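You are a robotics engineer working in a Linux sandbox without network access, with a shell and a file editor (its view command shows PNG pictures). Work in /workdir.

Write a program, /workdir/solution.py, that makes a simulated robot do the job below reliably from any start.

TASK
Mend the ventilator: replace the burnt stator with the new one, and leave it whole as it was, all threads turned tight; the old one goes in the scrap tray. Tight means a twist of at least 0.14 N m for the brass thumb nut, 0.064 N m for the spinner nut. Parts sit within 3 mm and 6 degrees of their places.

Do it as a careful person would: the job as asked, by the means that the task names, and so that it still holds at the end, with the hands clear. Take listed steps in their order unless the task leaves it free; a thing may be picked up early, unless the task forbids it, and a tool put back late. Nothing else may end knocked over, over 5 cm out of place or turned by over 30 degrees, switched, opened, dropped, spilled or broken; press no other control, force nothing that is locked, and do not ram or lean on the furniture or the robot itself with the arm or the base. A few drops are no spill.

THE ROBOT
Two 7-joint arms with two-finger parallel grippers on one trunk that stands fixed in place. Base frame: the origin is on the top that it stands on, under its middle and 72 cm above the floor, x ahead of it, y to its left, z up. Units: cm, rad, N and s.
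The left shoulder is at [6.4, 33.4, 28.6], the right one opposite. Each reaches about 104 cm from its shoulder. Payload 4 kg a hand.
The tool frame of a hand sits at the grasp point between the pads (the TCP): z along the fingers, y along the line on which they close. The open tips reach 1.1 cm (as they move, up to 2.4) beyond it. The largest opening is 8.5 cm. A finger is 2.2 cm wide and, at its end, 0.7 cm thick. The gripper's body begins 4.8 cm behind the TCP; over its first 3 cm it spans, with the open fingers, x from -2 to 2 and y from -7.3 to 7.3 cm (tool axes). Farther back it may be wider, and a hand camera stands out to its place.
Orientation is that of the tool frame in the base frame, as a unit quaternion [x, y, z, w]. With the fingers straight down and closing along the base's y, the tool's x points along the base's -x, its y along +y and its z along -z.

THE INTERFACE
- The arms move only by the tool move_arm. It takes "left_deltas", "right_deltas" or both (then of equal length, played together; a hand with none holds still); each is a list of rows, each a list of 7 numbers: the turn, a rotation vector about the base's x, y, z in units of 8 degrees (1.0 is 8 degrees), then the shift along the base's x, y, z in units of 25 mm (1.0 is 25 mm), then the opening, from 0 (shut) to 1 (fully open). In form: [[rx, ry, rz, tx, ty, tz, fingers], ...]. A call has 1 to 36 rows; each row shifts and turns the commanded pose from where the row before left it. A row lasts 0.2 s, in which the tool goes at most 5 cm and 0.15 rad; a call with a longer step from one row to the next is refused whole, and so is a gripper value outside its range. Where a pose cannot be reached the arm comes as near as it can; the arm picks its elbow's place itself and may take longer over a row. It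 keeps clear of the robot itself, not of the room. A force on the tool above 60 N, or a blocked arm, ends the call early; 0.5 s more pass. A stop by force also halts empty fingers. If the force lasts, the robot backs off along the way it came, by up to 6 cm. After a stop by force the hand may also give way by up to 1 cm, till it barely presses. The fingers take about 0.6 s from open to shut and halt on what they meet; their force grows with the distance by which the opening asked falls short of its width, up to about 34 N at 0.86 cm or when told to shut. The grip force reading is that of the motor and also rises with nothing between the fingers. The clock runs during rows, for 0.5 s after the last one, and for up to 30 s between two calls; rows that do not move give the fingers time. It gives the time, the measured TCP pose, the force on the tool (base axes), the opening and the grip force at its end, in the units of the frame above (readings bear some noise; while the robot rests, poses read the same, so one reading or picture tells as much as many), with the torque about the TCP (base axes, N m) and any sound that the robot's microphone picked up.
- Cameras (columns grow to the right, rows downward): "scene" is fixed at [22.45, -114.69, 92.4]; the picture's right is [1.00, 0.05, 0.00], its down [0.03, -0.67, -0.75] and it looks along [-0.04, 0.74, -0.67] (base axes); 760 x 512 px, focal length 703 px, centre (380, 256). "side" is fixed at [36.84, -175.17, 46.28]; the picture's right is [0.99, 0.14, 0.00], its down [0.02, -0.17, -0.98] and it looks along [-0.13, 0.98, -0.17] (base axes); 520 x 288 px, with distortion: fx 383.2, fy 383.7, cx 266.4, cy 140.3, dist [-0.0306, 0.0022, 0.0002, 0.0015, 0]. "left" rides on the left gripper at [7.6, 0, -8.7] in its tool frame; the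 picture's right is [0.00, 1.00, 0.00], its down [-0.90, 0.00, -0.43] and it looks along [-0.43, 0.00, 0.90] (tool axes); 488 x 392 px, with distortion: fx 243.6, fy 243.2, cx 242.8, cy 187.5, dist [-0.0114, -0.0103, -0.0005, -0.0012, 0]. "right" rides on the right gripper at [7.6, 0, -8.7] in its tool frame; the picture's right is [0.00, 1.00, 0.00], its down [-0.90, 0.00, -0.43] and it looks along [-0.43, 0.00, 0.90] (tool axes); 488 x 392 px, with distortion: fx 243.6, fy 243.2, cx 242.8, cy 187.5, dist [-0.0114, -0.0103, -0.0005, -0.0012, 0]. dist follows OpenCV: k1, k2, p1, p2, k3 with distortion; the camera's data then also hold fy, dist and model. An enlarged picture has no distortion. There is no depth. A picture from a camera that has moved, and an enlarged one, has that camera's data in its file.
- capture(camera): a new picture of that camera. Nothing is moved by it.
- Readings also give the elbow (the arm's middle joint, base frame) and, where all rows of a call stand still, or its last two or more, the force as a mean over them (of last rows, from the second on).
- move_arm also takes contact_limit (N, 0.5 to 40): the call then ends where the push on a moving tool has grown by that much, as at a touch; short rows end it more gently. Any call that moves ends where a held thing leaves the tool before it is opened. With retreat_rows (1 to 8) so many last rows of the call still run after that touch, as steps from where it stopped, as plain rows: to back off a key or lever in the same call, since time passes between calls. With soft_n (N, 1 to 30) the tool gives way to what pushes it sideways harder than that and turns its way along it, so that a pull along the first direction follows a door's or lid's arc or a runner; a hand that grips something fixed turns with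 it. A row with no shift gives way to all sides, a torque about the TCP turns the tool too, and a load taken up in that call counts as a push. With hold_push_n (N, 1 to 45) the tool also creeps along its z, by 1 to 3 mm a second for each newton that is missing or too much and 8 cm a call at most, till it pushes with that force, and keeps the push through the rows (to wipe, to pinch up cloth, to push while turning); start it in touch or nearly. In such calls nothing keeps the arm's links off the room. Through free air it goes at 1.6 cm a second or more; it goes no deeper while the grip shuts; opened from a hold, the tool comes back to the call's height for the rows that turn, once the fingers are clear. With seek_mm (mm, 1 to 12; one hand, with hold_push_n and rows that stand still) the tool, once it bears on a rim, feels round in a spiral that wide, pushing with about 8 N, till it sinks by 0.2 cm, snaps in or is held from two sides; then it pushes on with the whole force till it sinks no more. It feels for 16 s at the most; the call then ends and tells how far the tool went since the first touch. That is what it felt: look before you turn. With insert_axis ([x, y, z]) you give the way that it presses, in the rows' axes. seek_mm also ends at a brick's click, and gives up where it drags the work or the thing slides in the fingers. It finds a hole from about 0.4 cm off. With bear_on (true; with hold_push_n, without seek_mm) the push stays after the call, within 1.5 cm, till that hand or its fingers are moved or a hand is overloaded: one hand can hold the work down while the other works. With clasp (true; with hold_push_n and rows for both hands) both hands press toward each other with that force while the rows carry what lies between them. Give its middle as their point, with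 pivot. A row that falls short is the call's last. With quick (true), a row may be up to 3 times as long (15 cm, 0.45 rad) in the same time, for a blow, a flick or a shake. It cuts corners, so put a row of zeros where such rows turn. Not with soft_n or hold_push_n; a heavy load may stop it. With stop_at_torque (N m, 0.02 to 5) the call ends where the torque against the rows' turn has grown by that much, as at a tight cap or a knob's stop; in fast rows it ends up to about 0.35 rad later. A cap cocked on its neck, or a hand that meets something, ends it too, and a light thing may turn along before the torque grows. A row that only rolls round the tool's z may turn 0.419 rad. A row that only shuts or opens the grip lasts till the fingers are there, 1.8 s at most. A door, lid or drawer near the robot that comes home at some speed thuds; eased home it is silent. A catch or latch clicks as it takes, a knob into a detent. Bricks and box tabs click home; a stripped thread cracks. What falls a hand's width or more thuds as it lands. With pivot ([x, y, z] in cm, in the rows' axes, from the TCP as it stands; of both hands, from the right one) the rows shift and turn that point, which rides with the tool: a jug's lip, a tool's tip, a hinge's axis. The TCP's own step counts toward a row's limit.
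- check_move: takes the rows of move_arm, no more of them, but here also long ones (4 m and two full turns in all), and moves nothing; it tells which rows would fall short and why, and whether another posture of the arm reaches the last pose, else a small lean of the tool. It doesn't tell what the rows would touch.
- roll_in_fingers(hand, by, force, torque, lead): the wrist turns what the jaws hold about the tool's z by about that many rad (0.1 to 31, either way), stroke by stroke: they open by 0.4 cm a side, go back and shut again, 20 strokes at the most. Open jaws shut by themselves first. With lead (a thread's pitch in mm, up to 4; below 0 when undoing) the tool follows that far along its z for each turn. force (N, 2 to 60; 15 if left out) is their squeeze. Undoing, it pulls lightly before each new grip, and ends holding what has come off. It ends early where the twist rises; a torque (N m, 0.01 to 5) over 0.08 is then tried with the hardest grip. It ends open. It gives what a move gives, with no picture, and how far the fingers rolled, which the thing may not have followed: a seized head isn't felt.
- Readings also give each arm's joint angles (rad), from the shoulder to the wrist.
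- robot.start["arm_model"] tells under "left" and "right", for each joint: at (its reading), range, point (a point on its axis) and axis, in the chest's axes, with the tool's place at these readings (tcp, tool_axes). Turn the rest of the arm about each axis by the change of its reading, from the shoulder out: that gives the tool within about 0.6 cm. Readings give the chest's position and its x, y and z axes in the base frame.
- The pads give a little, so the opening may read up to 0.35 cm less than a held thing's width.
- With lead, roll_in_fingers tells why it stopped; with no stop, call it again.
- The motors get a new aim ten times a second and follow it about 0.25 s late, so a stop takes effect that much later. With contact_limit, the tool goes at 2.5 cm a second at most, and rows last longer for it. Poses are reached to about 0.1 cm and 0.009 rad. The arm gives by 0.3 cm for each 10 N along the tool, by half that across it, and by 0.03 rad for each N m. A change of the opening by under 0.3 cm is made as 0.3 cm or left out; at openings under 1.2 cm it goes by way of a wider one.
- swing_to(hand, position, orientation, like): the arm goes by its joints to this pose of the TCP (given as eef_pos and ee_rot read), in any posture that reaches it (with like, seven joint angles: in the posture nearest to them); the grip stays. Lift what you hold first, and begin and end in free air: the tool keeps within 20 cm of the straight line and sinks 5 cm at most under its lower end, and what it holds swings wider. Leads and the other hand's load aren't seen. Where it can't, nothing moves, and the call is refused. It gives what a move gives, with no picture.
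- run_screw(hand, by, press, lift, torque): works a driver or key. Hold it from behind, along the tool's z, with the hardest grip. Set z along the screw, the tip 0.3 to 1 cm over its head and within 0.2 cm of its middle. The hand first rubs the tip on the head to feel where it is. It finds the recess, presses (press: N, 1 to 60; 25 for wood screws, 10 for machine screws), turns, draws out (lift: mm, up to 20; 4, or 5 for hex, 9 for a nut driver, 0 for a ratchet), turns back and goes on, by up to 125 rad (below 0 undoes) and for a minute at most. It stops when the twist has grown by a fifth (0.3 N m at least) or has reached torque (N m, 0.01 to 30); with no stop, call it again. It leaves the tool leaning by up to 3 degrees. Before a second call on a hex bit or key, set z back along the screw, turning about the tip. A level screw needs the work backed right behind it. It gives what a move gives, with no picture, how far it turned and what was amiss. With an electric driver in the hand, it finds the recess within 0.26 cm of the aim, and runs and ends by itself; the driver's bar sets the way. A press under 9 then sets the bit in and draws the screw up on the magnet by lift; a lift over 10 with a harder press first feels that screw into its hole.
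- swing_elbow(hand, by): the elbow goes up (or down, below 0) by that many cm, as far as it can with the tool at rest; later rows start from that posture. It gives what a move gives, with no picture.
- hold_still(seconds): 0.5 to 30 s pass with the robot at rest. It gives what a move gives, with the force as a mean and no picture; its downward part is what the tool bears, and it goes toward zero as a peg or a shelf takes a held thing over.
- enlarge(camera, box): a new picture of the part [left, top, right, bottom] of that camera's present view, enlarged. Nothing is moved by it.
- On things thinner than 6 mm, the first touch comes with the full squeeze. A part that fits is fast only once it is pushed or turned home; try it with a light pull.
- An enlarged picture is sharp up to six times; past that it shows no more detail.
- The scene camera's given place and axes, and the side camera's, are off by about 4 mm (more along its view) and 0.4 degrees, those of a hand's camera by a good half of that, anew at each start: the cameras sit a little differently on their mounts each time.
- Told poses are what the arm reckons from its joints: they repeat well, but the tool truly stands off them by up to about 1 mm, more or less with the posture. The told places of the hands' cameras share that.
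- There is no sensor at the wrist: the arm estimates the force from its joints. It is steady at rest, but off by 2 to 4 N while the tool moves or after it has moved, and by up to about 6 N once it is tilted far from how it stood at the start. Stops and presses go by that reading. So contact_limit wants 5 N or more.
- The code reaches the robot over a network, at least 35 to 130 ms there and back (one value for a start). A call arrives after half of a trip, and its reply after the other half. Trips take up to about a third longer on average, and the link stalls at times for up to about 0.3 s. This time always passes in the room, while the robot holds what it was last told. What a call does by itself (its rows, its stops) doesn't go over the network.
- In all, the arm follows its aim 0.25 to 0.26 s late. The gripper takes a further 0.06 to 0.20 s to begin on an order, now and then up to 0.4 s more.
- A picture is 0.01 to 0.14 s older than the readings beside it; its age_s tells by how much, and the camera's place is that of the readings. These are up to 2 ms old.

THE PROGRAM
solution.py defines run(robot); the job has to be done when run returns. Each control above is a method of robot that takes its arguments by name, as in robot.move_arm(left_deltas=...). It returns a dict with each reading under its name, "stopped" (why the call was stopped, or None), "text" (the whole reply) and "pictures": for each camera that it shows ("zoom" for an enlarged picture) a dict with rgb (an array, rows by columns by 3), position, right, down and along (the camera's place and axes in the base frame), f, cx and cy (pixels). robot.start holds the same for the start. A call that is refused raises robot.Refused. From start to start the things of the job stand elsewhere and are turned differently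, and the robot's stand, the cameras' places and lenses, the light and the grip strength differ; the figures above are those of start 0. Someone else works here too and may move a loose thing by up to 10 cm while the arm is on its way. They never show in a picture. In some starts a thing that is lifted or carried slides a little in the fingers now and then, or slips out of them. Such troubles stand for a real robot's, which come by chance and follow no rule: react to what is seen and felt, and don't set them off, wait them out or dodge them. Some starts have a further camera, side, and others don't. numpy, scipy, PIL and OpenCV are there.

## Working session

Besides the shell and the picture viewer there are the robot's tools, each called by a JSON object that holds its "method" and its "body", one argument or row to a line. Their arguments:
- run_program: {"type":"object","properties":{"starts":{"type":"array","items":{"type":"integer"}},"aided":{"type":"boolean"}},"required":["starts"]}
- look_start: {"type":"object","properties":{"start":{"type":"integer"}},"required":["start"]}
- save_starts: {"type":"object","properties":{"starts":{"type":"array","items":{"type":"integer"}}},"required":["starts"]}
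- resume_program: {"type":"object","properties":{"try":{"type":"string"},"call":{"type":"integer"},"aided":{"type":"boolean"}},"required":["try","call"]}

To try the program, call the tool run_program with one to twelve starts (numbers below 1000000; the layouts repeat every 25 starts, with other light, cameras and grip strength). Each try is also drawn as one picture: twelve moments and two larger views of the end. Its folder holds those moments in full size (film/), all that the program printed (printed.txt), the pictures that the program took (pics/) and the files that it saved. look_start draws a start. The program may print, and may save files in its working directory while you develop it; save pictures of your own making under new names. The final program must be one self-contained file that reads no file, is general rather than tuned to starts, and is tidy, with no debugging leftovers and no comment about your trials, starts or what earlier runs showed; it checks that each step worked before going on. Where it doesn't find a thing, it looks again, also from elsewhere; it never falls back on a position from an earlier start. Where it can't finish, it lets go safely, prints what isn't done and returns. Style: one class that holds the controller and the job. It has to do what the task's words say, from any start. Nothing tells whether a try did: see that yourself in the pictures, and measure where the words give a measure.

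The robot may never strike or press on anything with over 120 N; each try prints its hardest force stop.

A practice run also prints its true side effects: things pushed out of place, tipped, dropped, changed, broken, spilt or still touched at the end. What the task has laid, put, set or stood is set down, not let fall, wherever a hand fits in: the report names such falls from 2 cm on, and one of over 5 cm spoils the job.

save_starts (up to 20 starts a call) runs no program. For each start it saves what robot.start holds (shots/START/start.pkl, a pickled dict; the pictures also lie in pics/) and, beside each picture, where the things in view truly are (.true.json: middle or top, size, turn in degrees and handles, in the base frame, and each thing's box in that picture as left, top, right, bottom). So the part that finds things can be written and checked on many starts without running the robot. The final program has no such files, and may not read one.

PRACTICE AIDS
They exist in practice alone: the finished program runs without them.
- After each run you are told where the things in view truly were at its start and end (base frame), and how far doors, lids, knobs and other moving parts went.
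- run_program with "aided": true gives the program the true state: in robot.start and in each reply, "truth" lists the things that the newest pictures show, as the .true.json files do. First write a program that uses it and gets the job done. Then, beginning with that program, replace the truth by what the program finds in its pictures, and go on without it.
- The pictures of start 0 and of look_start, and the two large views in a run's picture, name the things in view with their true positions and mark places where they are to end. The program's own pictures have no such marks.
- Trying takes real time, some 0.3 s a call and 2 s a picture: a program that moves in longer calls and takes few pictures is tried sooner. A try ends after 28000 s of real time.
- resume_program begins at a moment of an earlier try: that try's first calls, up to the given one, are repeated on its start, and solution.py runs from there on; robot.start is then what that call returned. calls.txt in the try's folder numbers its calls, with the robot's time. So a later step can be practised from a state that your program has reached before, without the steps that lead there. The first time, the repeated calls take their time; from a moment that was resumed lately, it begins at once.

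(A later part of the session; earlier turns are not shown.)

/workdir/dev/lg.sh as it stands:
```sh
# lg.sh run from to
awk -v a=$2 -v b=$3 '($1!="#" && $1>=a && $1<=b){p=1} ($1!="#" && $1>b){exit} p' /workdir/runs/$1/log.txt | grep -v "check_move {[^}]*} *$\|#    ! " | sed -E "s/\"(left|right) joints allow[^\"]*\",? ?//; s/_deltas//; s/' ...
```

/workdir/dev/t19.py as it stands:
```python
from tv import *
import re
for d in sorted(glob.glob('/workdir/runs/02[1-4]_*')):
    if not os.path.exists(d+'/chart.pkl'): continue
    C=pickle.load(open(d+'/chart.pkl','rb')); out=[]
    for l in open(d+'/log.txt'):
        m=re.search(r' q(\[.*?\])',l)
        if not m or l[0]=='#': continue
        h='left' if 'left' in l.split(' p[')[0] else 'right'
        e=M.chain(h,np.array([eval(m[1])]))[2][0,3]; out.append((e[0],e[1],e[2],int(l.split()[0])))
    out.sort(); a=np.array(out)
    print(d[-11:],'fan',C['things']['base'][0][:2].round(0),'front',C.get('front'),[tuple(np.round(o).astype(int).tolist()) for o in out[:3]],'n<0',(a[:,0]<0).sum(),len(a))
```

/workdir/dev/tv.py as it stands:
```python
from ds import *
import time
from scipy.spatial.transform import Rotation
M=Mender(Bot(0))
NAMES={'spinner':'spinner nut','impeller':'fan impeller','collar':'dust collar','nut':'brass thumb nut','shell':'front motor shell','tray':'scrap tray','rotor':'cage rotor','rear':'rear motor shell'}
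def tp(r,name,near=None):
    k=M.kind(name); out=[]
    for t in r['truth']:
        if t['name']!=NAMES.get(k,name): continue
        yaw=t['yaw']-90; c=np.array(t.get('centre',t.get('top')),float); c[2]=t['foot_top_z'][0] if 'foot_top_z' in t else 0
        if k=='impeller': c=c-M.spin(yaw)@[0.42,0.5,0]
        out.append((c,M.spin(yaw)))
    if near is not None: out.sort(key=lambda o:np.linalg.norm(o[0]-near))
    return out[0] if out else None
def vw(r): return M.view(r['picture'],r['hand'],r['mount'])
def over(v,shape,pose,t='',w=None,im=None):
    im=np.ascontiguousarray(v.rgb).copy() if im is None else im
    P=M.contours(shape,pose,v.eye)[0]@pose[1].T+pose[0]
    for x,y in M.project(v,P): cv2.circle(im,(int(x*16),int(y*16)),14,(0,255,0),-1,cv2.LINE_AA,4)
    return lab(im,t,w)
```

{"method": "run_program", "body": {
  "starts": [72,83,74,76],
  "aided": true
}}

```text
start 72: the program ran to its end; ended at 1804 s after 1356 calls; force stops 0; side effects: none; picture: runs/034_start72/film.png
truly, at the start (base frame, cm): rear motor shell middle [19.2, -25.0, 5.0], turned 90.0 degrees; new stator middle [19.5, -46.5, 2.2], turned -69.0 degrees; front motor shell middle [19.2, -25.0, 7.0], turned 90.0 degrees; fan impeller middle [19.6, -24.5, 12.1], turned 90.0 degrees; dust collar middle [19.2, -25.0, 9.5], turned 90.0 degrees; brass thumb nut middle [22.1, -27.9, 8.3], turned 90.0 degrees; brass thumb nut middle [16.3, -22.1, 8.3], turned 90.0 degrees; spinner nut middle [19.2, -25.0, 15.0], turned 90.0 degrees; burnt stator middle [19.2, -25.0, 4.3], turned 90.0 degrees; scrap tray top [20.7, 4.0, 0.4], turned -90.0 degrees
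truly, at the end (base frame, cm): rear motor shell middle [19.2, -24.9, 5.0], turned 90.0 degrees; new stator middle [24.0, -44.5, 2.2], turned -70.0 degrees; cage rotor middle [19.2, -24.9, 7.6], turned 127.0 degrees; front motor shell middle [19.2, -24.9, 7.0], turned 90.0 degrees; fan impeller middle [14.0, -62.6, 1.7], turned 18.0 degrees; dust collar middle [19.2, -24.9, 9.5], turned 90.0 degrees; brass thumb nut middle [22.1, -27.9, 8.3], turned 90.0 degrees; brass thumb nut middle [16.2, -22.0, 8.3], turned 90.0 degrees; spinner nut middle [23.9, -11.6, 1.2], turned -45.0 degrees; burnt stator middle [19.2, -24.9, 4.3], turned 90.0 degrees; scrap tray top [20.7, 4.0, 0.4], turned -90.0 degrees; scrap tray middle [20.7, 4.0, 1.3], turned 90.0 degrees; leaflet middle [-11.5, -27.8, 13.3], turned 92.0 degrees
46
[1201 1602s] take new stator right -60 200.75
[1210 1614s]    inspect new stator True 0.68 [24.07, -44.49, 0.0] err [0.07, 0.01, 0.0] -0.3 tilt 0  rec 147
[1217 1624s] put_aside right ([24.0, -44.5, 0.0], 200.75)
[1217 1624s] set_down right [24.0, -44.5, 0.0] 200.75
[1223 1629s]    held new stator True 0.57 moved [-0.04, -0.02, -0.0] tilt 0.2 err [0.01, 0.03, 0.01] -0.2 tilt 0 rec 148
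[1229 1637s]    inspect new stator True 0.68 [24.11, -44.49, -0.0] err [0.11, 0.01, -0.0] -0.3 tilt 0  rec 149
[1229 1637s] take spinner left 0 300.1
[1232 1645s] swing right
[1240 1655s]    inspect spinner True 0.39 [24.05, -11.58, 0.0] err [0.05, 0.02, 0.0]  tilt 0  rec 150
[1250 1668s] put_aside left ([24.0, -11.5, 0.0], 300.1)
[1250 1668s] set_down left [24.0, -11.5, 0.0] 300.1
[1255 1671s]    held spinner True 0.43 moved [-0.04, 0.02, -0.0] tilt 0.1 err [-0.05, -0.01, -0.02]  tilt 0 rec 151
[1261 1680s]    inspect spinner True 0.39 [24.01, -11.6, 0.0] err [0.01, -0.0, 0.0]  tilt 0  rec 152
[1261 1680s] take impeller right 0 -71.57
[1266 1689s] swing left
[1273 1696s]    inspect impeller True 0.61 [13.5, -62.51, 0.0] err [0.1, -0.16, 0.0] 0.5 tilt 0  rec 154
[1283 1709s] put_aside right ([13.5, -62.5, 0.0], -71.57)
[1283 1709s] set_down right [13.5, -62.5, 0.0] -71.57
[1287 1712s]    held impeller True 0.49 moved [0.04, 0.0, -0.0] tilt 0.2 err [0.03, -0.2, 0.04] 0.5 tilt 0 rec 155
[1295 1722s]    inspect impeller True 0.61 [13.47, -62.52, 0.0] err [0.08, -0.16, 0.0] 0.3 tilt 0  rec 157
[1295 1722s] take new stator right -60 200.69
[1304 1734s]    inspect new stator True 0.68 [24.13, -44.48, -0.0] err [0.13, 0.02, -0.0] -0.2 tilt 0  rec 158
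[1312 1745s] put_aside right ([24.0, -44.5, 0.0], 200.69)
[1312 1745s] set_down right [24.0, -44.5, 0.0] 200.69
[1318 1750s]    held new stator True 0.58 moved [-0.1, -0.05, -0.0] tilt 0.1 err [-0.0, 0.03, -0.01] -0.0 tilt 0 rec 159
[1324 1758s]    inspect new stator True 0.68 [24.06, -44.45, 0.0] err [0.06, 0.05, 0.0] 0.4 tilt 0  rec 160
[1324 1758s] take spinner left 0 300.1
[1327 1767s] swing right
[1335 1778s]    inspect spinner True 0.39 [24.0, -11.59, 0.0] err [0.0, 0.01, 0.0]  tilt 0  rec 161
[1345 1791s] put_aside left ([24.0, -11.5, 0.0], 300.1)
[1345 1791s] set_down left [24.0, -11.5, 0.0] 300.1
[1350 1795s]    held spinner True 0.42 moved [0.02, 0.07, 0.0] tilt 0.3 err [-0.01, 0.03, -0.02]  tilt 0 rec 162
[1356 1804s]    inspect spinner True 0.38 [23.93, -11.6, 0.0] err [0.03, -0.0, 0.0]  tilt 0  rec 163
[1356 1804s] DONE

start 83: the program ran to its end; ended at 1845 s after 1472 calls; force stops 0; side effects: none; picture: runs/034_start83/film.png
truly, at the start (base frame, cm): rear motor shell middle [14.2, -10.0, 5.0], turned 90.0 degrees; new stator middle [18.9, -30.2, 2.2], turned 135.0 degrees; front motor shell middle [14.2, -10.0, 7.0], turned 90.0 degrees; fan impeller middle [14.6, -9.5, 12.1], turned 90.0 degrees; dust collar middle [14.2, -10.0, 9.5], turned 90.0 degrees; brass thumb nut middle [17.1, -12.9, 8.3], turned 90.0 degrees; brass thumb nut middle [11.3, -7.1, 8.3], turned 90.0 degrees; spinner nut middle [14.2, -10.0, 15.0], turned 90.0 degrees; burnt stator middle [14.2, -10.0, 4.3], turned 90.0 degrees; scrap tray top [15.7, 19.0, 0.4], turned -90.0 degrees
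truly, at the end (base frame, cm): rear motor shell middle [14.2, -10.0, 5.0], turned 90.0 degrees; new stator middle [19.4, -33.9, 2.2], turned 105.0 degrees; cage rotor middle [14.2, -10.0, 7.6], turned 120.0 degrees; front motor shell middle [14.2, -10.0, 7.0], turned 90.0 degrees; fan impeller middle [21.3, 56.5, 1.7], turned 100.0 degrees; dust collar middle [14.2, -10.0, 9.5], turned 91.0 degrees; brass thumb nut middle [17.1, -13.0, 8.3], turned 90.0 degrees; brass thumb nut middle [11.3, -7.1, 8.3], turned 90.0 degrees; spinner nut middle [1.6, -14.6, 1.2], turned -68.0 degrees; burnt stator middle [14.2, -10.0, 4.3], turned 90.0 degrees; scrap tray top [15.7, 19.0, 0.4], turned -90.0 degrees; leaflet middle [-18.1, -15.5, 13.3], turned 95.0 degrees; scrap tray middle [15.7, 19.0, 1.3], turned 90.0 degrees
0.68 [21.02, 55.93, 0.0] err [0.04, -0.0, 0.0] 1.1 tilt 0  rec 145
[1303 1639s] take new stator right -60 195.39
[1306 1644s] swing left
[1314 1654s]    inspect new stator True 0.7 [19.47, -33.81, 0.0] err [-0.03, -0.01, 0.0] 0.4 tilt 0  rec 146
[1323 1665s] put_aside right ([19.5, -34.0, 0.0], 195.39)
[1323 1665s] set_down right [19.5, -34.0, 0.0] 195.39
[1329 1670s]    held new stator True 0.53 moved [-0.02, 0.0, -0.0] tilt 0.1 err [0.06, 0.02, -0.04] -0.2 tilt 0 rec 147
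[1335 1678s]    inspect new stator True 0.7 [19.41, -33.9, 0.0] err [0.01, -0.0, 0.0] -0.4 tilt 0  rec 148
[1335 1678s] take spinner left 0 240.36
[1348 1698s]    inspect spinner True 0.45 [-0.0, -14.61, 0.0] err [-0.0, 0.09, 0.0]  tilt 0  rec 149
[1356 1710s] put_aside left ([0.0, -14.5, 0.0], 240.36)
[1356 1710s] set_down left [0.0, -14.5, 0.0] 240.36
[1361 1713s]    held spinner True 0.41 moved [-0.01, 0.01, -0.0] tilt 0.1 err [-0.03, 0.09, 0.0]  tilt 0 rec 150
[1367 1722s]    inspect spinner True 0.43 [0.02, -14.56, 0.0] err [0.02, 0.04, 0.0]  tilt 0  rec 151
[1367 1722s] take impeller left 0 71.07
[1382 1740s]    inspect impeller True 0.67 [21.01, 55.93, 0.0] err [0.04, -0.01, 0.0] 1.0 tilt 0  rec 153
[1391 1751s] put_aside left ([21.0, 56.0, 0.0], 71.07)
[1391 1751s] set_down left [21.0, 56.0, 0.0] 71.07
[1395 1753s]    held impeller True 0.49 moved [-0.03, -0.0, 0.0] tilt 0.2 err [0.09, -0.06, -0.06] 1.0 tilt 0 rec 154
[1403 1763s]    inspect impeller True 0.66 [21.02, 55.95, 0.0] err [0.04, 0.01, 0.0] 0.9 tilt 0  rec 156
[1403 1763s] take new stator right -60 195.55
[1413 1775s]    inspect new stator True 0.7 [19.42, -33.88, 0.0] err [0.02, 0.02, 0.0] -0.5 tilt 0  rec 157
[1423 1786s] put_aside right ([19.5, -34.0, 0.0], 195.55)
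[1423 1786s] set_down right [19.5, -34.0, 0.0] 195.55
[1429 1791s]    held new stator True 0.52 moved [-0.02, -0.03, -0.0] tilt 0.3 err [0.05, -0.04, 0.06] 0.1 tilt 0 rec 158
[1435 1800s]    inspect new stator True 0.71 [19.43, -33.94, 0.0] err [0.03, -0.04, 0.0] 0.2 tilt 0  rec 159
[1435 1800s] take spinner left 0 270.46
[1450 1820s]    inspect spinner True 0.45 [0.02, -14.54, 0.0] err [0.02, 0.06, 0.0]  tilt 0  rec 160
[1460 1833s] put_aside left ([1.5, -14.5, 0.0], 270.46)
[1460 1833s] set_down left [1.5, -14.5, 0.0] 270.46
[1466 1837s]    held spinner True 0.45 moved [-0.02, 0.02, 0.0] tilt 0.2 err [-0.02, 0.1, 0.05]  tilt 0 rec 161
[1472 1845s]    inspect spinner True 0.46 [1.53, -14.56, 0.0] err [-0.07, 0.04, 0.0]  tilt 0  rec 162
[1472 1845s] DONE

start 74: the program ran to its end; ended at 1863 s after 1337 calls; force stops 0; side effects: none; picture: runs/034_start74/film.png
truly, at the start (base frame, cm): rear motor shell middle [19.2, 25.0, 5.0], turned 90.0 degrees; new stator middle [4.3, 10.7, 2.2], turned 82.0 degrees; front motor shell middle [19.2, 25.0, 7.0], turned 90.0 degrees; fan impeller middle [19.6, 25.5, 12.1], turned 90.0 degrees; dust collar middle [19.2, 25.0, 9.5], turned 90.0 degrees; brass thumb nut middle [22.2, 22.0, 8.3], turned 90.0 degrees; brass thumb nut middle [16.3, 27.9, 8.3], turned 90.0 degrees; spinner nut middle [19.2, 25.0, 15.0], turned 90.0 degrees; burnt stator middle [19.2, 25.0, 4.3], turned 90.0 degrees; scrap tray top [20.7, 54.0, 0.4], turned -90.0 degrees; scrap tray middle [20.7, 54.0, 1.3], turned 90.0 degrees
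truly, at the end (base frame, cm): rear motor shell middle [19.2, 24.9, 5.0], turned 90.0 degrees; new stator middle [3.0, 46.9, 2.2], turned 174.0 degrees; cage rotor middle [19.2, 25.0, 7.6], turned 126.0 degrees; front motor shell middle [19.2, 24.9, 7.0], turned 90.0 degrees; fan impeller middle [25.7, -3.4, 1.7], turned 112.0 degrees; dust collar middle [19.2, 24.9, 9.5], turned 91.0 degrees; brass thumb nut middle [22.2, 22.0, 8.3], turned 90.0 degrees; brass thumb nut middle [16.3, 27.9, 8.3], turned 90.0 degrees; spinner nut middle [22.6, 11.1, 1.2], turned -165.0 degrees; burnt stator middle [19.2, 24.9, 4.3], turned 90.0 degrees; scrap tray top [20.7, 54.0, 0.4], turned -90.0 degrees; scrap tray middle [20.7, 54.0, 1.3], turned 90.0 degrees
 rec 144
[1182 1643s] take new stator left -60 264.07
[1187 1650s] swing right
[1194 1665s]    inspect new stator True 0.7 [2.96, 47.01, 0.0] err [-0.04, 0.11, 0.0] 0.1 tilt 0  rec 145
[1204 1677s] put_aside left ([3.0, 47.0, 0.0], 264.07)
[1204 1677s] set_down left [3.0, 47.0, 0.0] 264.07
[1210 1682s]    held new stator True 0.49 moved [0.02, 0.03, -0.0] tilt 0.2 err [0.03, 0.08, -0.03] -0.1 tilt 0 rec 146
[1216 1691s]    inspect new stator True 0.69 [2.97, 47.09, 0.0] err [-0.03, 0.09, 0.0] 0.2 tilt 0  rec 147
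[1216 1691s] take spinner right 0 59.98
[1221 1704s] swing left
[1229 1715s]    inspect spinner True 0.45 [22.51, 11.02, 0.0] err [0.01, -0.08, 0.0]  tilt 0  rec 148
[1236 1726s] put_aside right ([22.5, 11.0, 0.0], 59.98)
[1236 1726s] set_down right [22.5, 11.0, 0.0] 59.98
[1241 1729s]    held spinner True 0.35 moved [0.03, -0.05, -0.0] tilt 0.0 err [0.01, -0.11, 0.03]  tilt 0 rec 149
[1247 1738s]    inspect spinner True 0.45 [22.55, 11.11, 0.0] err [-0.05, 0.01, 0.0]  tilt 0  rec 150
[1247 1738s] take impeller right 0 51.93
[1254 1744s]    inspect impeller True 0.72 [25.51, -3.92, 0.0] err [0.01, 0.0, 0.0] 0.1 tilt 0  rec 152
[1261 1754s] put_aside right ([25.5, -4.0, 0.0], 51.93)
[1261 1754s] set_down right [25.5, -4.0, 0.0] 51.93
[1265 1757s]    held impeller True 0.55 moved [0.02, 0.0, -0.0] tilt 0.2 err [-0.05, 0.0, -0.07] -0.1 tilt 0 rec 153
[1273 1767s]    inspect impeller True 0.72 [25.57, -3.98, 0.0] err [0.07, 0.04, 0.0] -0.2 tilt 0  rec 155
[1273 1767s] take new stator left -60 264.19
[1278 1775s] swing right
[1285 1789s]    inspect new stator True 0.7 [2.96, 47.07, 0.0] err [-0.04, 0.07, 0.0] 0.2 tilt 0  rec 156
[1294 1800s] put_aside left ([3.0, 47.0, 0.0], 264.19)
[1294 1800s] set_down left [3.0, 47.0, 0.0] 264.19
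[1300 1806s]    held new stator True 0.48 moved [0.0, -0.01, -0.0] tilt 0.1 err [0.04, 0.09, 0.02] 0.1 tilt 0 rec 157
[1306 1815s]    inspect new stator True 0.69 [2.93, 47.03, 0.0] err [-0.07, 0.13, 0.0] 0.3 tilt 0  rec 158
[1306 1815s] take spinner right 0 60.14
[1311 1827s] swing left
[1319 1839s]    inspect spinner True 0.46 [22.56, 11.1, 0.0] err [-0.04, -0.0, 0.0]  tilt 0  rec 159
[1326 1850s] put_aside right ([22.5, 11.0, 0.0], 60.14)
[1326 1850s] set_down right [22.5, 11.0, 0.0] 60.14
[1331 1854s]    held spinner True 0.38 moved [0.02, -0.08, -0.0] tilt 0.2 err [-0.07, -0.13, 0.03]  tilt 0 rec 160
[1337 1862s]    inspect spinner True 0.44 [22.54, 11.06, 0.0] err [-0.06, -0.04, 0.0]  tilt 0  rec 161
[1337 1862s] DONE

start 76: the program ran to its end; ended at 1670 s after 1361 calls; force stops 0; side effects: none; picture: runs/034_start76/film.png
truly, at the start (base frame, cm): rear motor shell middle [14.2, -10.0, 5.0], turned 90.0 degrees; new stator middle [5.0, -21.4, 2.2], turned 107.0 degrees; front motor shell middle [14.2, -10.0, 7.0], turned 90.0 degrees; fan impeller middle [14.6, -9.5, 12.1], turned 90.0 degrees; dust collar middle [14.2, -10.0, 9.5], turned 90.0 degrees; brass thumb nut middle [17.1, -13.0, 8.3], turned 90.0 degrees; brass thumb nut middle [11.2, -7.1, 8.3], turned 90.0 degrees; spinner nut middle [14.2, -10.0, 15.0], turned 90.0 degrees; burnt stator middle [14.2, -10.0, 4.3], turned 90.0 degrees; scrap tray top [15.7, 19.0, 0.4], turned -90.0 degrees
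truly, at the end (base frame, cm): rear motor shell middle [14.2, -10.0, 5.0], turned 90.0 degrees; new stator middle [-0.1, -17.5, 2.2], turned 104.0 degrees; cage rotor middle [14.2, -9.9, 7.6], turned 160.0 degrees; front motor shell middle [14.2, -10.0, 7.0], turned 90.0 degrees; fan impeller middle [23.6, -29.2, 1.7], turned 165.0 degrees; dust collar middle [14.2, -9.9, 9.5], turned 74.0 degrees; brass thumb nut middle [17.1, -12.9, 8.3], turned 90.0 degrees; brass thumb nut middle [11.2, -7.0, 8.3], turned 90.0 degrees; spinner nut middle [19.4, 3.4, 1.2], turned 59.0 degrees; burnt stator middle [14.2, -10.0, 4.3], turned 90.0 degrees; scrap tray top [15.7, 19.0, 0.4], turned -90.0 degrees; scrap tray middle [15.7, 19.0, 1.3], turned 90.0 degrees; leaflet middle [-23.4, -6.5, 13.3], turned 108.0 degrees
p.float64(288.9070998993096)) tcp [ 23.9 -29.5   8.8] yaw -71 from [ 23.9 -29.6   0. ] by [ 0.  -0.2  0. ] tilt 0
[1221 1515s] take new stator left 0 14.2
[1231 1525s]    inspect new stator True 0.66 [-0.06, -17.47, 0.0] err [0.04, 0.03, 0.0] 0.2 tilt 0  rec 155
[1239 1535s] put_aside left ([0.0, -17.5, 0.0], 14.2)
[1239 1535s] set_down left [0.0, -17.5, 0.0] 14.2
[1243 1538s]    held new stator True 0.47 moved [0.02, 0.08, -0.0] tilt 0.1 err [0.04, 0.04, -0.01] 0.1 tilt 0 rec 156
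[1249 1546s]    inspect new stator True 0.66 [-0.05, -17.55, 0.0] err [0.05, 0.05, 0.0] 0.2 tilt 0  rec 157
[1249 1546s] take spinner left 0 299.18
[1255 1553s]    inspect spinner True 0.45 [19.42, 3.49, 0.0] err [-0.08, 0.09, 0.0]  tilt 0  rec 158
[1265 1565s] put_aside left ([19.5, 3.5, 0.0], 299.18)
[1265 1565s] set_down left [19.5, 3.5, 0.0] 299.18
[1269 1567s]    held spinner True 0.41 moved [-0.02, 0.03, -0.0] tilt 0.2 err [-0.09, 0.14, -0.02]  tilt 0 rec 159
[1275 1575s]    inspect spinner True 0.43 [19.44, 3.48, 0.0] err [-0.06, 0.08, 0.0]  tilt 0  rec 160
[1275 1575s] take impeller left 0 289.0
[1283 1582s]    inspect impeller True 0.65 [23.84, -29.72, 0.0] err [-0.07, 0.09, 0.0] 0.8 tilt 0  rec 162
[1291 1593s] put_aside left ([24.0, -29.5, 0.0], 289.0)
[1291 1593s] set_down left [24.0, -29.5, 0.0] 289.0
[1297 1597s]    held impeller True 0.61 moved [-0.03, 0.13, -0.36] tilt 0.1 err [-0.09, 0.22, -0.02] 4.3 tilt 1 rec 163
[1305 1607s]    inspect impeller True 0.66 [23.95, -29.68, 0.0] err [-0.02, 0.05, 0.0] 0.0 tilt 0  rec 165
[1305 1607s] take new stator left 0 14.16
[1315 1618s]    inspect new stator True 0.67 [-0.07, -17.56, 0.0] err [0.03, 0.04, 0.0] 0.1 tilt 0  rec 166
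[1325 1630s] put_aside left ([0.0, -17.5, 0.0], 14.16)
[1325 1630s] set_down left [0.0, -17.5, 0.0] 14.16
[1329 1632s]    held new stator True 0.45 moved [0.06, 0.05, -0.0] tilt 0.0 err [0.03, 0.08, -0.07] 0.3 tilt 0 rec 167
[1335 1641s]    inspect new stator True 0.67 [-0.08, -17.48, 0.0] err [0.02, 0.02, 0.0] 0.2 tilt 0  rec 168
[1335 1641s] take spinner left 0 299.18
[1341 1647s]    inspect spinner True 0.44 [19.4, 3.48, 0.0] err [-0.1, 0.08, 0.0]  tilt 0  rec 169
[1351 1659s] put_aside left ([19.5, 3.5, 0.0], 299.18)
[1351 1659s] set_down left [19.5, 3.5, 0.0] 299.18
[1355 1662s]    held spinner True 0.4 moved [0.04, -0.01, -0.0] tilt 0.5 err [-0.06, 0.14, -0.11]  tilt 0 rec 170
[1361 1670s]    inspect spinner True 0.44 [19.38, 3.48, 0.0] err [-0.02, 0.08, 0.0]  tilt 0  rec 171
[1361 1670s] DONE
```

```bash
cd /workdir/runs; for r in 034_start*; do echo "=== $r"; grep -n "False\|SLIP\|LOST\|BLOCKED\|failed\|  ! \|ERR\|REFUSED" $r/printed.txt | grep -v "comes_off\|force changed\|try " | sed 's/np.float64//' | cut -c1-200 | head -30; done; grep -h -A12 "^# take" 034_start76/log.txt | grep -o "gap[0-9.]* gf[0-9-]*" | sort | uniq -c | sort -k2 | awk '$1>3' | tr '\n' ';'
```

```text
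=== 034_start72
=== 034_start74
60:[375 541s]    held new stator False 0.5 moved [-0.02, -0.17, -0.69] tilt 6.5 err [-0.01, 0.36, 0.38] 0.5 tilt 7 rec 49
181:[927 1299s]    held new stator False 0.51 moved [0.01, 0.12, -0.5] tilt 4.7 err [0.02, 0.3, 0.16] 0.4 tilt 5 rec 114
=== 034_start76
25:[213 323s]    ! move_arm ['stopped in row 1 (left hand): the held thing left the tool; the commanded pose is now the measured one']
27:[216 326s] LOST spinner ['spinner n [14.1, -10.0, 15.2] y-46 t0']
59:[383 548s]    ! move_arm ['left hand out of reach, approached as far as the arm can: row 18 (row 18: the arm would meet the other arm; short by 1.2 cm and 0.035 rad)']
67:[433 616s]    pinch failed
69:[433 616s]     take -> False
150:[818 1064s]    ! move_arm ['left hand out of reach, approached as far as the arm can: row 3 (row 3: the arm would meet the other arm; short by 1.0 cm and 0.0 rad)']
189:[996 1269s]    ! move_arm ['stopped in row 3 (left hand): the held thing left the tool; the commanded pose is now the measured one']
191:[1001 1273s] SLIP new stator ('left', -47, (167.4724516979997)) tcp [ -0.2 -17.4   7.7] yaw 168 from [ -1.4 -17.2   0. ] by [-2.7  0.8  0. ] tilt 0
236:[1214 1511s]    ! move_arm ['stopped in row 4 (left hand): the held thing left the tool; the commanded pose is now the measured one']
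238:[1219 1515s] SLIP impeller ('left', 0, (288.9070998993096)) tcp [ 23.9 -29.5   8.8] yaw -71 from [ 23.9 -29.6   0. ] by [ 0.  -0.2  0. ] tilt 0
=== 034_start83
     27 gap4.60 gf0;     65 gap4.63 gf0;      4 gap5.35 gf0;     41 gap5.40 gf0;     48 gap5.44 gf0;     17 gap8.52 gf0;
```

```bash
cd /workdir/runs; for r in 02[3-7]_* 03[34]_*; do grep -h "#    held" $r/log.txt | awk -v r=$r '{ if ($0 !~ /tilt 0 rec/ && $0 !~ /tilt 180 rec/) print r, $0 }' | cut -c1-150; done; echo; for g in "02[3-7]" 033 034; do cat ${g}_*/log.txt | grep -c "#    held"; done; grep -h -A14 "^# take" 034_start74/log.txt | grep -o "gap[0-9.]* gf[1-9][0-9-]*" | sort | uniq -c | tr '\n' ';'; for r in 034*; do grep -h -A3 "^# set_down" $r/log.txt | grep -o "gap[0-9.]* gf[1-9][0-9-]*" | sort | uniq -c | tr '\n' ';' | tr -s ' '; echo; done
```

```text
023_start25 #    held first nut True 0.58 moved [0.01, 0.03, 0.0] tilt 0.0 err [-0.03, 0.06, -0.01]  tilt 1 rec 38
023_start25 #    held second nut True 0.56 moved [0.03, 0.05, 0.0] tilt 0.4 err [-0.03, 0.1, 0.04]  tilt 2 rec 61
023_start25 #    held first nut True 0.57 moved [-0.02, 0.09, 0.0] tilt 0.3 err [0.01, 0.04, -0.09]  tilt 1 rec 66
023_start25 #    held first nut True 0.64 moved [0.05, -0.04, 0.0] tilt 0.4 err [-0.01, -0.01, 0.03]  tilt 1 rec 67
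023_start27 #    held spinner True 0.38 moved [-0.02, 0.09, -0.0] tilt 0.4 err [-0.11, -0.08, 0.01]  tilt 1 rec 27
023_start27 #    held impeller True 0.5 moved [0.07, 0.0, -0.0] tilt 0.4 err [0.13, -0.01, 0.09] 0.1 tilt 1 rec 31
023_start27 #    held first nut True 0.49 moved [0.09, 0.05, 0.0] tilt 0.3 err [-0.06, -0.0, 0.04]  tilt 1 rec 39
023_start27 #    held burnt stator True 0.58 moved [-0.03, 0.04, -0.35] tilt 1.8 err [0.16, 0.0, 0.06] 0.5 tilt 2 rec 53
023_start28 #    held spinner True 0.34 moved [0.03, -0.05, -0.0] tilt 0.3 err [0.01, -0.02, -0.05]  tilt 1 rec 25
023_start29 #    held spinner True 0.37 moved [0.06, -0.01, 0.0] tilt 0.5 err [0.02, 0.08, -0.05]  tilt 1 rec 24
023_start29 #    held impeller True 0.53 moved [0.07, 0.1, 0.0] tilt 0.4 err [0.05, 0.06, 0.03] -0.6 tilt 1 rec 28
023_start29 #    held collar True 0.43 moved [0.05, -0.04, 0.0] tilt 0.5 err [0.08, -0.06, 0.05]  tilt 1 rec 32
023_start29 #    held second nut True 0.58 moved [0.02, 0.02, 0.0] tilt 0.2 err [0.06, -0.0, 0.09]  tilt 2 rec 59
023_start31 #    held second nut True 0.62 moved [0.0, 0.01, 0.0] tilt 0.3 err [0.01, -0.07, 0.01]  tilt 1 rec 40
023_start31 #    held shell True 0.5 moved [-0.06, -0.02, 0.0] tilt 0.5 err [0.02, -0.03, 0.01] 0.3 tilt 1 rec 43
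023_start31 #    held burnt stator True 0.38 moved [-0.38, -0.04, -0.0] tilt 0.2 err [0.06, -0.06, 0.43] 0.3 tilt 2 rec 47
023_start31 #    held second nut True 0.58 moved [-0.01, -0.0, 0.0] tilt 0.3 err [-0.01, -0.04, -0.04]  tilt 1 rec 59
023_start32 #    held impeller True 0.49 moved [-0.01, -0.03, -0.0] tilt 0.5 err [0.13, -0.02, 0.14] -0.2 tilt 1 rec 28
023_start32 #    held first nut True 0.61 moved [0.03, 0.06, 0.0] tilt 0.2 err [0.06, 0.0, -0.03]  tilt 1 rec 36
023_start32 #    held burnt stator True 0.58 moved [-0.01, 0.0, -0.0] tilt 0.5 err [0.11, 0.03, 0.11] 0.4 tilt 1 rec 53
023_start33 #    held first nut True 0.55 moved [-0.03, 0.04, -0.0] tilt 0.5 err [-0.12, 0.03, -0.03]  tilt 1 rec 37
023_start44 #    held impeller True 0.5 moved [-0.03, -0.02, -0.0] tilt 0.3 err [0.05, 0.06, 0.18] -0.4 tilt 1 rec 28
024_start35 #    held collar True 0.48 moved [0.01, -0.0, 0.0] tilt 0.3 err [0.01, 0.04, -0.07]  tilt 1 rec 64
024_start36 #    held second nut True 0.52 moved [0.05, -0.06, 0.0] tilt 0.4 no truth rec 81
024_start36 #    held shell False 0.52 moved [-0.09, 0.03, -0.78] tilt 0.7 no truth rec 98
024_start36 #    held burnt stator True 0.58 moved [0.03, -0.03, -0.41] tilt 2.3 no truth rec 122
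024_start36 #    held new stator True 0.5 moved [0.09, -0.0, 0.0] tilt 0.3 no truth rec 148
024_start36 #    held first nut True 0.42 moved [-0.15, 0.17, 0.0] tilt 0.2 no truth rec 168
024_start37 #    held burnt stator True 0.5 moved [0.16, -0.02, -0.59] tilt 3.2 err [0.06, -0.08, 0.15] 0.2 tilt 4 rec 136
025_start53 #    held second nut True 0.49 moved [0.09, -0.33, 0.0] tilt 0.3 err [0.08, -0.18, 0.18]  tilt 1 rec 41
025_start53 #    held shell True 0.54 moved [0.09, -0.06, -0.39] tilt 0.7 err [0.14, 0.02, 0.03] -0.5 tilt 1 rec 44
025_start53 #    held burnt stator True 0.52 moved [-0.73, -0.01, 0.23] tilt 3.0 err [-0.03, 0.06, 0.1] 0.1 tilt 2 rec 50
025_start53 #    held new stator True 0.52 moved [0.08, -0.06, -0.36] tilt 3.7 err [0.07, -0.19, 0.16] 0.3 tilt 4 rec 57
025_start53 #    held second nut True 0.41 moved [0.11, -0.07, 0.0] tilt 0.2 err [0.24, -0.23, 0.21]  tilt 1 rec 66
025_start55 #    held spinner True 0.39 moved [-0.07, -0.02, 0.0] tilt 0.4 err [-0.03, 0.03, -0.01]  tilt 1 rec 24
025_start55 #    held impeller True 0.54 moved [0.01, -0.04, -0.0] tilt 0.5 err [0.05, -0.05, 0.22] -0.2 tilt 1 rec 28
025_start55 #    held first nut True 0.52 moved [0.07, -0.04, 0.0] tilt 0.6 err [-0.01, 0.0, 0.01]  tilt 1 rec 36
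025_start60 #    held spinner True 0.43 moved [0.0, 0.07, -0.0] tilt 0.2 err [-0.06, 0.11, -0.01]  tilt 1 rec 24
025_start60 #    held impeller True 0.57 moved [0.07, 0.03, -0.0] tilt 0.1 err [0.06, 0.07, 0.14] -0.3 tilt 1 rec 28
025_start60 #    held first nut True 0.49 moved [0.01, 0.04, 0.0] tilt 0.1 err [-0.03, 0.01, 0.08]  tilt 1 rec 36
027_start57 #    held impeller True 0.54 moved [0.03, 0.02, -0.0] tilt 0.2 err [0.17, -0.05, 0.08] 0.4 tilt 1 rec 28
027_start57 #    held second nut True 0.55 moved [-0.03, 0.01, 0.0] tilt 0.4 err [-0.01, -0.01, -0.01]  tilt 1 rec 144
027_start61 #    held spinner True 0.37 moved [0.02, -0.0, 0.0] tilt 0.3 err [-0.08, 0.01, 0.08]  tilt 1 rec 24
027_start61 #    held shell True 0.55 moved [-0.02, 0.0, -0.0] tilt 0.5 err [-0.05, -0.0, 0.13] 0.3 tilt 1 rec 145
027_start69 #    held second nut True 0.57 moved [0.04, -0.01, -0.0] tilt 0.3 err [-0.0, 0.05, -0.01]  tilt 1 rec 53
027_start69 #    held second nut True 0.59 moved [0.04, -0.05, -0.0] tilt 0.1 err [0.07, 0.06, 0.12]  tilt 1 rec 133
027_start71 #    held spinner True 0.38 moved [0.0, 0.01, -0.0] tilt 0.2 err [-0.04, 0.11, 0.04]  tilt 1 rec 24
033_start72 #    held impeller True 0.6 moved [-0.04, 0.0, -0.0] tilt 0.3 err [0.05, 0.17, 1.02] -0.1 tilt 6 rec 118
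033_start72 #    held impeller True 0.58 moved [0.01, 0.05, -0.0] tilt 0.2 err [0.04, 0.21, 1.1] -0.1 tilt 7 rec 125
033_start72 #    held impeller True 0.6 moved [0.05, 0.05, -0.0] tilt 0.2 err [0.08, 0.19, 1.19] -0.3 tilt 7 rec 132
033_start72 #    held impeller True 0.58 moved [-0.02, 0.04, -0.0] tilt 0.1 err [0.05, 0.2, 1.36] -0.6 tilt 7 rec 139
033_start72 #    held impeller True 0.58 moved [-0.01, 0.04, -0.0] tilt 0.1 err [0.08, 0.19, 1.19] -0.4 tilt 7 rec 146
033_start72 #    held impeller True 0.57 moved [0.02, -0.0, 0.0] tilt 0.2 err [0.05, 0.2, 1.47] -0.1 tilt 8 rec 153
033_start72 #    held impeller False 0.57 moved [-0.01, 0.5, -0.31] tilt 6.1 err [0.01, 0.47, -0.15] 0.1 tilt 1 rec 160
033_start72 #    held impeller True 0.58 moved [0.05, 0.04, 0.0] tilt 0.3 err [0.08, 0.19, 1.2] -0.2 tilt 7 rec 161
033_start72 #    held impeller True 0.6 moved [-0.03, 0.05, 0.0] tilt 0.3 err [0.06, 0.17, 1.17] 0.0 tilt 7 rec 168
033_start72 #    held impeller True 0.65 moved [0.03, -0.0, 0.0] tilt 0.4 err [0.07, 0.17, 0.94] -0.0 tilt 6 rec 175
033_start72 #    held impeller True 0.55 moved [0.01, -0.12, -0.3] tilt 3.8 err [0.06, 0.01, 1.15] 0.1 tilt 6 rec 182
033_start73 #    held spinner True 0.39 moved [0.02, -0.01, 0.0] tilt 0.1 err [0.02, 0.03, 0.01]  tilt 1 rec 24
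033_start73 #    held first nut True 0.49 moved [0.03, -0.01, 0.0] tilt 0.4 err [-0.03, 0.01, 0.02]  tilt 1 rec 36
033_start76 #    held spinner True 0.4 moved [-0.01, -0.01, 0.0] tilt 0.4 err [-0.04, 0.03, -0.05]  tilt 1 rec 25
033_start76 #    held first nut True 0.44 moved [0.02, -0.03, 0.0] tilt 0.4 err [0.03, -0.03, 0.12]  tilt 2 rec 37
033_start78 #    held second nut True 0.58 moved [0.03, -0.0, 0.0] tilt 0.4 err [-0.05, 0.07, 0.08]  tilt 1 rec 41
033_start78 #    held first nut True 0.54 moved [0.01, -0.07, 0.0] tilt 0.5 err [0.01, -0.06, 0.09]  tilt 1 rec 81
033_start78 #    held first nut True 0.49 moved [-0.01, 0.01, 0.0] tilt 0.2 err [-0.01, 0.06, -0.03]  tilt 1 rec 85
033_start79 #    held impeller True 0.48 moved [-0.08, -0.03, -0.0] tilt 0.6 err [0.14, -0.05, 0.12] 0.6 tilt 1 rec 28
033_start79 #    held first nut True 0.53 moved [-0.01, -0.02, 0.0] tilt 0.4 err [0.09, -0.01, 0.08]  tilt 1 rec 36
033_start83 #    held spinner True 0.42 moved [-0.05, 0.02, -0.0] tilt 0.1 err [-0.04, 0.1, -0.04]  tilt 1 rec 24
033_start83 #    held first nut True 0.52 moved [0.02, 0.02, -0.0] tilt 0.2 err [-0.01, -0.02, 0.02]  tilt 1 rec 36
033_start84 #    held spinner True 0.44 moved [0.01, 0.03, 0.0] tilt 0.4 err [-0.06, 0.0, 0.01]  tilt 1 rec 24
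033_start84 #    held first nut True 0.53 moved [0.03, -0.01, 0.0] tilt 0.6 err [-0.02, -0.08, 0.0]  tilt 1 rec 46
033_start84 #    held shell True 0.53 moved [0.03, 0.0, 0.0] tilt 0.7 err [-0.03, 0.01, -0.02] 0.3 tilt 1 rec 53
033_start84 #    held burnt stator True 0.55 moved [-0.01, -0.05, -0.0] tilt 0.6 err [0.03, -0.02, -0.02] -0.2 tilt 1 rec 59
033_start84 #    held second nut True 0.53 moved [0.03, 0.01, 0.0] tilt 0.3 err [0.05, 0.01, 0.03]  tilt 1 rec 72
033_start84 #    held impeller True 0.6 moved [-0.02, 0.1, 0.0] tilt 0.1 err [0.08, 0.2, 1.26] -1.1 tilt 6 rec 88
033_start84 #    held impeller True 0.63 moved [0.01, 0.06, -0.0] tilt 0.1 err [0.01, 0.21, 1.11] -0.3 tilt 6 rec 95
034_start72 #    held impeller True 0.51 moved [0.05, 0.02, 0.0] tilt 0.0 err [0.06, -0.14, -0.02] 0.4 tilt 1 rec 133
034_start74 #    held spinner True 0.4 moved [0.0, -0.01, -0.0] tilt 0.2 err [-0.05, 0.05, 0.07]  tilt 1 rec 25
034_start74 #    held new stator False 0.5 moved [-0.02, -0.17, -0.69] tilt 6.5 err [-0.01, 0.36, 0.38] 0.5 tilt 7 rec 49
034_start74 #    held new stator False 0.51 moved [0.01, 0.12, -0.5] tilt 4.7 err [0.02, 0.3, 0.16] 0.4 tilt 5 rec 114
034_start76 #    held spinner True 0.39 moved [0.05, 0.05, 0.0] tilt 0.3 err [-0.07, 0.09, 0.08]  tilt 1 rec 40
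034_start76 #    held impeller True 0.58 moved [-0.12, -0.11, -0.39] tilt 1.4 err [-0.19, -0.12, -0.17] -116.9 tilt 1 rec 58
034_start76 #    held spinner True 0.42 moved [-0.01, 0.05, 0.0] tilt 0.5 err [-0.04, 0.11, 0.06]  tilt 1 rec 76
034_start76 #    held impeller True 0.61 moved [-0.03, 0.13, -0.36] tilt 0.1 err [-0.09, 0.22, -0.02] 4.3 tilt 1 rec 163
034_start83 #    held new stator True 0.55 moved [0.05, -0.07, 0.0] tilt 0.7 err [-0.03, -0.02, 0.07] -0.3 tilt 1 rec 103
034_start83 #    held new stator True 0.54 moved [-0.02, -0.02, 0.0] tilt 0.6 err [0.05, -0.03, 0.01] -0.0 tilt 1 rec 114

226
133
149
      4 gap3.12 gf20;      1 gap3.12 gf21;      1 gap3.12 gf38;      1 gap3.12 gf39;      8 gap4.00 gf20;      3 gap4.00 gf21;      2 gap4.00 gf38;      6 gap4.00 gf39;      1 gap4.00 gf40;      3 gap7.40 gf20;      1 gap7.40 gf39; 2 gap3.08 gf20; 12 gap3.08 gf21; 10 gap3.08 gf22; 6 gap3.99 gf21; 9 gap3.99 gf22; 19 gap7.38 gf21; 5 gap7.38 gf22;
 2 gap3.08 gf18; 7 gap3.08 gf20; 7 gap3.08 gf21; 2 gap3.12 gf18; 5 gap3.12 gf20; 3 gap3.12 gf21; 9 gap4.00 gf20; 5 gap4.00 gf21; 23 gap7.40 gf20;
 6 gap3.19 gf19; 9 gap3.19 gf20; 5 gap4.00 gf19; 14 gap4.00 gf20; 2 gap7.40 gf18; 9 gap7.40 gf19; 2 gap7.40 gf20;
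 8 gap3.17 gf21; 13 gap3.17 gf22; 10 gap4.00 gf21; 13 gap4.00 gf22; 1 gap7.40 gf20; 20 gap7.40 gf21; 3 gap7.40 gf22;
```

```bash
cd /workdir/dev; sh lg.sh 034_start76 376 386 250; echo; sh lg.sh 034_start76 812 820 250; grep -n "right" ../runs/034_start76/log.txt | awk -F'[: ]' '$2<383' | tail -2 | cut -c1-250
```

```text
376 533.4 capture {camera: left} [taken]
#    inspect impeller True 0.68 [21.1,55.96,0.0] err [-0.03,0.05,0.0] -120.0 tilt 0  rec 51
# take new stator left 0 106.41
378 538.6 move_arm {left: 20} p[43.92,36.01,16.3] yaw-59 F[0.3,1.0,-1.9] T[-0.16,0.08,0.16] gap5.44 gf0 q[-0.07,0.35,-0.05,1.95,0.1,0.84,0.99] 
380 542.9 move_arm {left: 18} p[39.86,0.79,15.38] yaw203 F[-0.1,1.1,-0.4] T[-0.18,0.11,0.05] gap5.44 gf0 q[0.46,0.6,-0.52,1.66,0.4,1.0,1.62] 
381 544.0 swing_elbow {hand: left,by: 25.0} p[39.87,0.82,15.41] yaw203 F[-0.3,0.3,-2.0] T[-0.03,-0.05,0.03] gap5.44 gf0 q[0.57,0.56,-0.34,1.66,0.28,0.97,1.73] [left hand out of reach,approached as far as the arm can: row 1]
383 548.3 move_arm {left: 18} p[5.96,-21.24,13.84] yaw109 F[1.1,-0.6,-0.6] T[0.1,0.31,0.13] gap5.44 gf0 q[1.18,0.83,-0.74,1.38,0.58,1.16,2.39] [left hand out of reach,approached as far as the arm can: row 18 (row 18: the arm would meet the other arm;
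385 549.8 move_arm {left: 4} p[4.8,-21.53,13.78] yaw107 F[-0.5,0.7,-1.2] T[-0.19,0.04,0.0] gap5.44 gf0 q[1.2,0.84,-0.75,1.37,0.58,1.16,2.4] 
386 551.4 swing_elbow {hand: left,by: 25.0} p[4.78,-21.52,13.83] yaw107 F[-1.1,0.5,-0.6] T[-0.03,-0.11,0.06] gap5.44 gf0 q[1.4,0.74,-0.33,1.38,0.24,1.06,2.65] [left hand out of reach,approached as far as the arm can: row 1]

812 1058.1 move_arm {left: 1} p[0.97,-15.17,3.17] yaw138 F[-0.5,-0.8,-0.3] T[-0.03,0.09,0.35] gap8.52 gf0 q[1.3,1.22,-0.21,1.01,-0.3,1.57,2.54] 
813 1058.8 move_arm {left: 1} p[1.1,-15.14,3.17] yaw138 F[0.1,-0.7,-0.4] T[-0.09,0.11,0.37] gap8.52 gf0 q[1.3,1.22,-0.21,1.01,-0.3,1.57,2.54] 
814 1059.6 move_arm {left: 1} p[0.99,-15.18,3.18] yaw138 F[0.6,-1.0,-0.1] T[-0.09,0.13,0.38] gap8.52 gf0 q[1.3,1.22,-0.21,1.01,-0.3,1.57,2.54] 
815 1060.5 move_arm {left: 1} p[1.02,-15.17,3.18] yaw138 F[0.9,-1.4,-0.3] T[0.0,0.23,0.41] gap7.40 gf45 q[1.3,1.22,-0.21,1.01,-0.3,1.57,2.54] 
816 1061.8 move_arm {left: 1} p[1.02,-15.17,3.17] yaw138 F[0.0,-0.8,-0.2] T[-0.19,0.12,0.41] gap7.40 gf19 q[1.3,1.22,-0.21,1.01,-0.3,1.57,2.54] 
817 1063.3 move_arm {left: 4} p[1.01,-15.15,7.19] yaw138 F[-0.1,-1.2,-6.2] T[-0.12,0.03,0.25] gap7.40 gf19 q[1.3,1.16,-0.2,1.01,-0.32,1.63,2.52] 
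818 1064.5 move_arm {left: 5} p[1.04,-15.12,9.72] yaw138 F[0.7,-0.8,-6.2] T[-0.16,0.11,0.39] gap7.40 gf20 q[1.3,1.12,-0.21,1.01,-0.32,1.66,2.5] [left hand out of reach,approached as far as the arm can: row 3 (row 3: the arm would meet the other arm; 
# put_aside left ([-1.5,-17.5,0.0],167.7)
# set_down left [-1.5,-17.5,0.0] 167.7
819 1065.4 swing_elbow {hand: left,by: 25.0} p[1.02,-15.11,9.67] yaw138 F[0.7,-0.7,-6.2] T[-0.17,0.11,0.41] gap7.40 gf20 q[1.3,1.12,-0.21,1.01,-0.32,1.66,2.5] [left hand out of reach,approached as far as the arm can: row 1]
322:285 427.1 move_arm {'right_deltas': 12} p[38.07, -54.92, 31.96] yaw-34 F[0.4, 0.4, -0.5] T[0.14, -0.06, -0.04] gap0.00 gf36 q[-0.55, 0.2, 0.06, 1.6, -0.01, 1.35, 0.02] 
323:286 429.2 move_arm {'right_deltas': 1} p[37.97, -55.01, 32.03] yaw-34 F[0.5, 0.8, -0.1] T[-0.01, -0.02, -0.14] gap8.47 gf0 q[-0.56, 0.19, 0.06, 1.6, -0.01, 1.35, 0.03] 
```

```bash
cd /workdir/dev; head -3 reg.py t19.py t2[0-7].py | cut -c1-200; cat reg.py; ls ../runs/*/records.pkl | wc -l
```

```text
==> reg.py <==
"regression of the upright fits on the recorded close looks"
from tv import *
from types import SimpleNamespace

==> t19.py <==
from tv import *
import re
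for d in sorted(glob.glob('/workdir/runs/02[1-4]_*')):

==> t20.py <==
from tv import *
ims=[]
for k in range(27):

==> t21.py <==
"kinematic trials of the rescue of fallen parts"
from fake import *
import copy

==> t22.py <==
from fake import *
k=int(sys.argv[1]); b=Fake(k); m=Dry(b); b.bind(m); m.T=truth(k); m.takes=[]; m.survey(); print()
for n in('spinner','impeller','collar'): m.built.discard(n); m.things.pop(n)

==> t23.py <==
"examine() on the recorded falls, also with the wrong kind"
from t16 import *
class E(Mender):

==> t24.py <==
from t16 import *
ims=[]
for run,i in(('35',32),('37',64),('49',53)):

==> t25.py <==
from off import *
import time
for fan in ((19.2,-25),(14.2,-10),(19.2,-15),(9.2,-15),(19.2,25)):

==> t26.py <==
from tv import *
run='027_start64'; R=recs(run); idx=[r['i'] for r in R if r['fn']=='snap']
ims=[]

==> t27.py <==
import glob,numpy as np,re
from PIL import Image
for c in ('left','right','scene'):
"regression of the upright fits on the recorded close looks"
from tv import *
from types import SimpleNamespace
from collections import defaultdict
class R_(Mender):
    def zoom(s,h,m,r): return s.v
    def snap(s,h): return s.v
    def pose(s,h): return s.tl if hasattr(s,'tl') else super().pose(h)
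    def fit(s,*a):
        r=super().fit(*a); s.last=r[1]; return r
m=R_(Bot(0)); S=defaultdict(list)
for run in sys.argv[1:]:
    for r in recs(run):
        if r['fn'] not in('inspect','held','seat'): continue
        h=r['hand']; name=r['name']; k=m.kind(name); m.v=vw(r); m.tl=r['tool']; m.arm[h].tint=r['tint']; m.arm[h].aim=r['tool']
        m.things=dict(r['things']); m.seats=dict(r['seats']); m.built=set(r['built']); g=r['guess']
        t=tp(r,name,g[0]); tt=[x for x in r['truth'] if x['name']==NAMES.get(k,name)]
        t0=time.time()
        if r['fn']=='inspect':
            booked=name in m.things and np.allclose(m.things[name][0],g[0])
            ok=m.inspect(h,name,None if booked else g); there=t is not None and np.linalg.norm(t[0]-g[0])<min(0.4*m.looks(name).field+.2,3.0)
            e=(m.things[name][0]-t[0]) if ok and t else None
            bad= ok!=there or (ok and np.linalg.norm(e[:2])>(0.5 if k=='tray' else 0.22))
        elif r['fn']=='held':
            m.arm[h].held=SimpleNamespace(**r['held']); ok=m.inspect_held(h); p=m.compose(m.tl,m.arm[h].held.pose); e=p[0]-t[0] if t else None; m.arm[h].held=None
            there=True; bad=not ok or e is None or np.linalg.norm(e[:2])>0.22
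        else:
            m.inspect_seat(h,name); t=tp(r,'rear'); ok=m.last>0.3; there=True
            e=None if t is None else (m.seats[name][0]-t[0]-t[1]@m.STUDS.get(name,np.zeros(3)))*[1,1,0]; bad=not ok or (e is not None and np.linalg.norm(e)>0.22)
        if ok and e is not None: S[r['fn'],k].append((np.linalg.norm(e[:2]),m.last,time.time()-t0))
        if bad: print(run,r['i'],r['fn'],name,'ok',ok,'there',there,'a %.2f'%m.last,None if e is None else e.round(2),[x.get('tilt') for x in tt],flush=True)
    _c=__import__('ds')._c; _c.clear()
for k in sorted(S):
    a=np.array(S[k]); print(k,len(a),'err med %.3f max %.2f'%(np.median(a[:,0]),a[:,0].max()),'agree min %.2f p10 %.2f med %.2f'%(a[:,1].min(),np.percentile(a[:,1],10),np.median(a[:,1])),'t %.1f'%a[:,2].mean())
46
```

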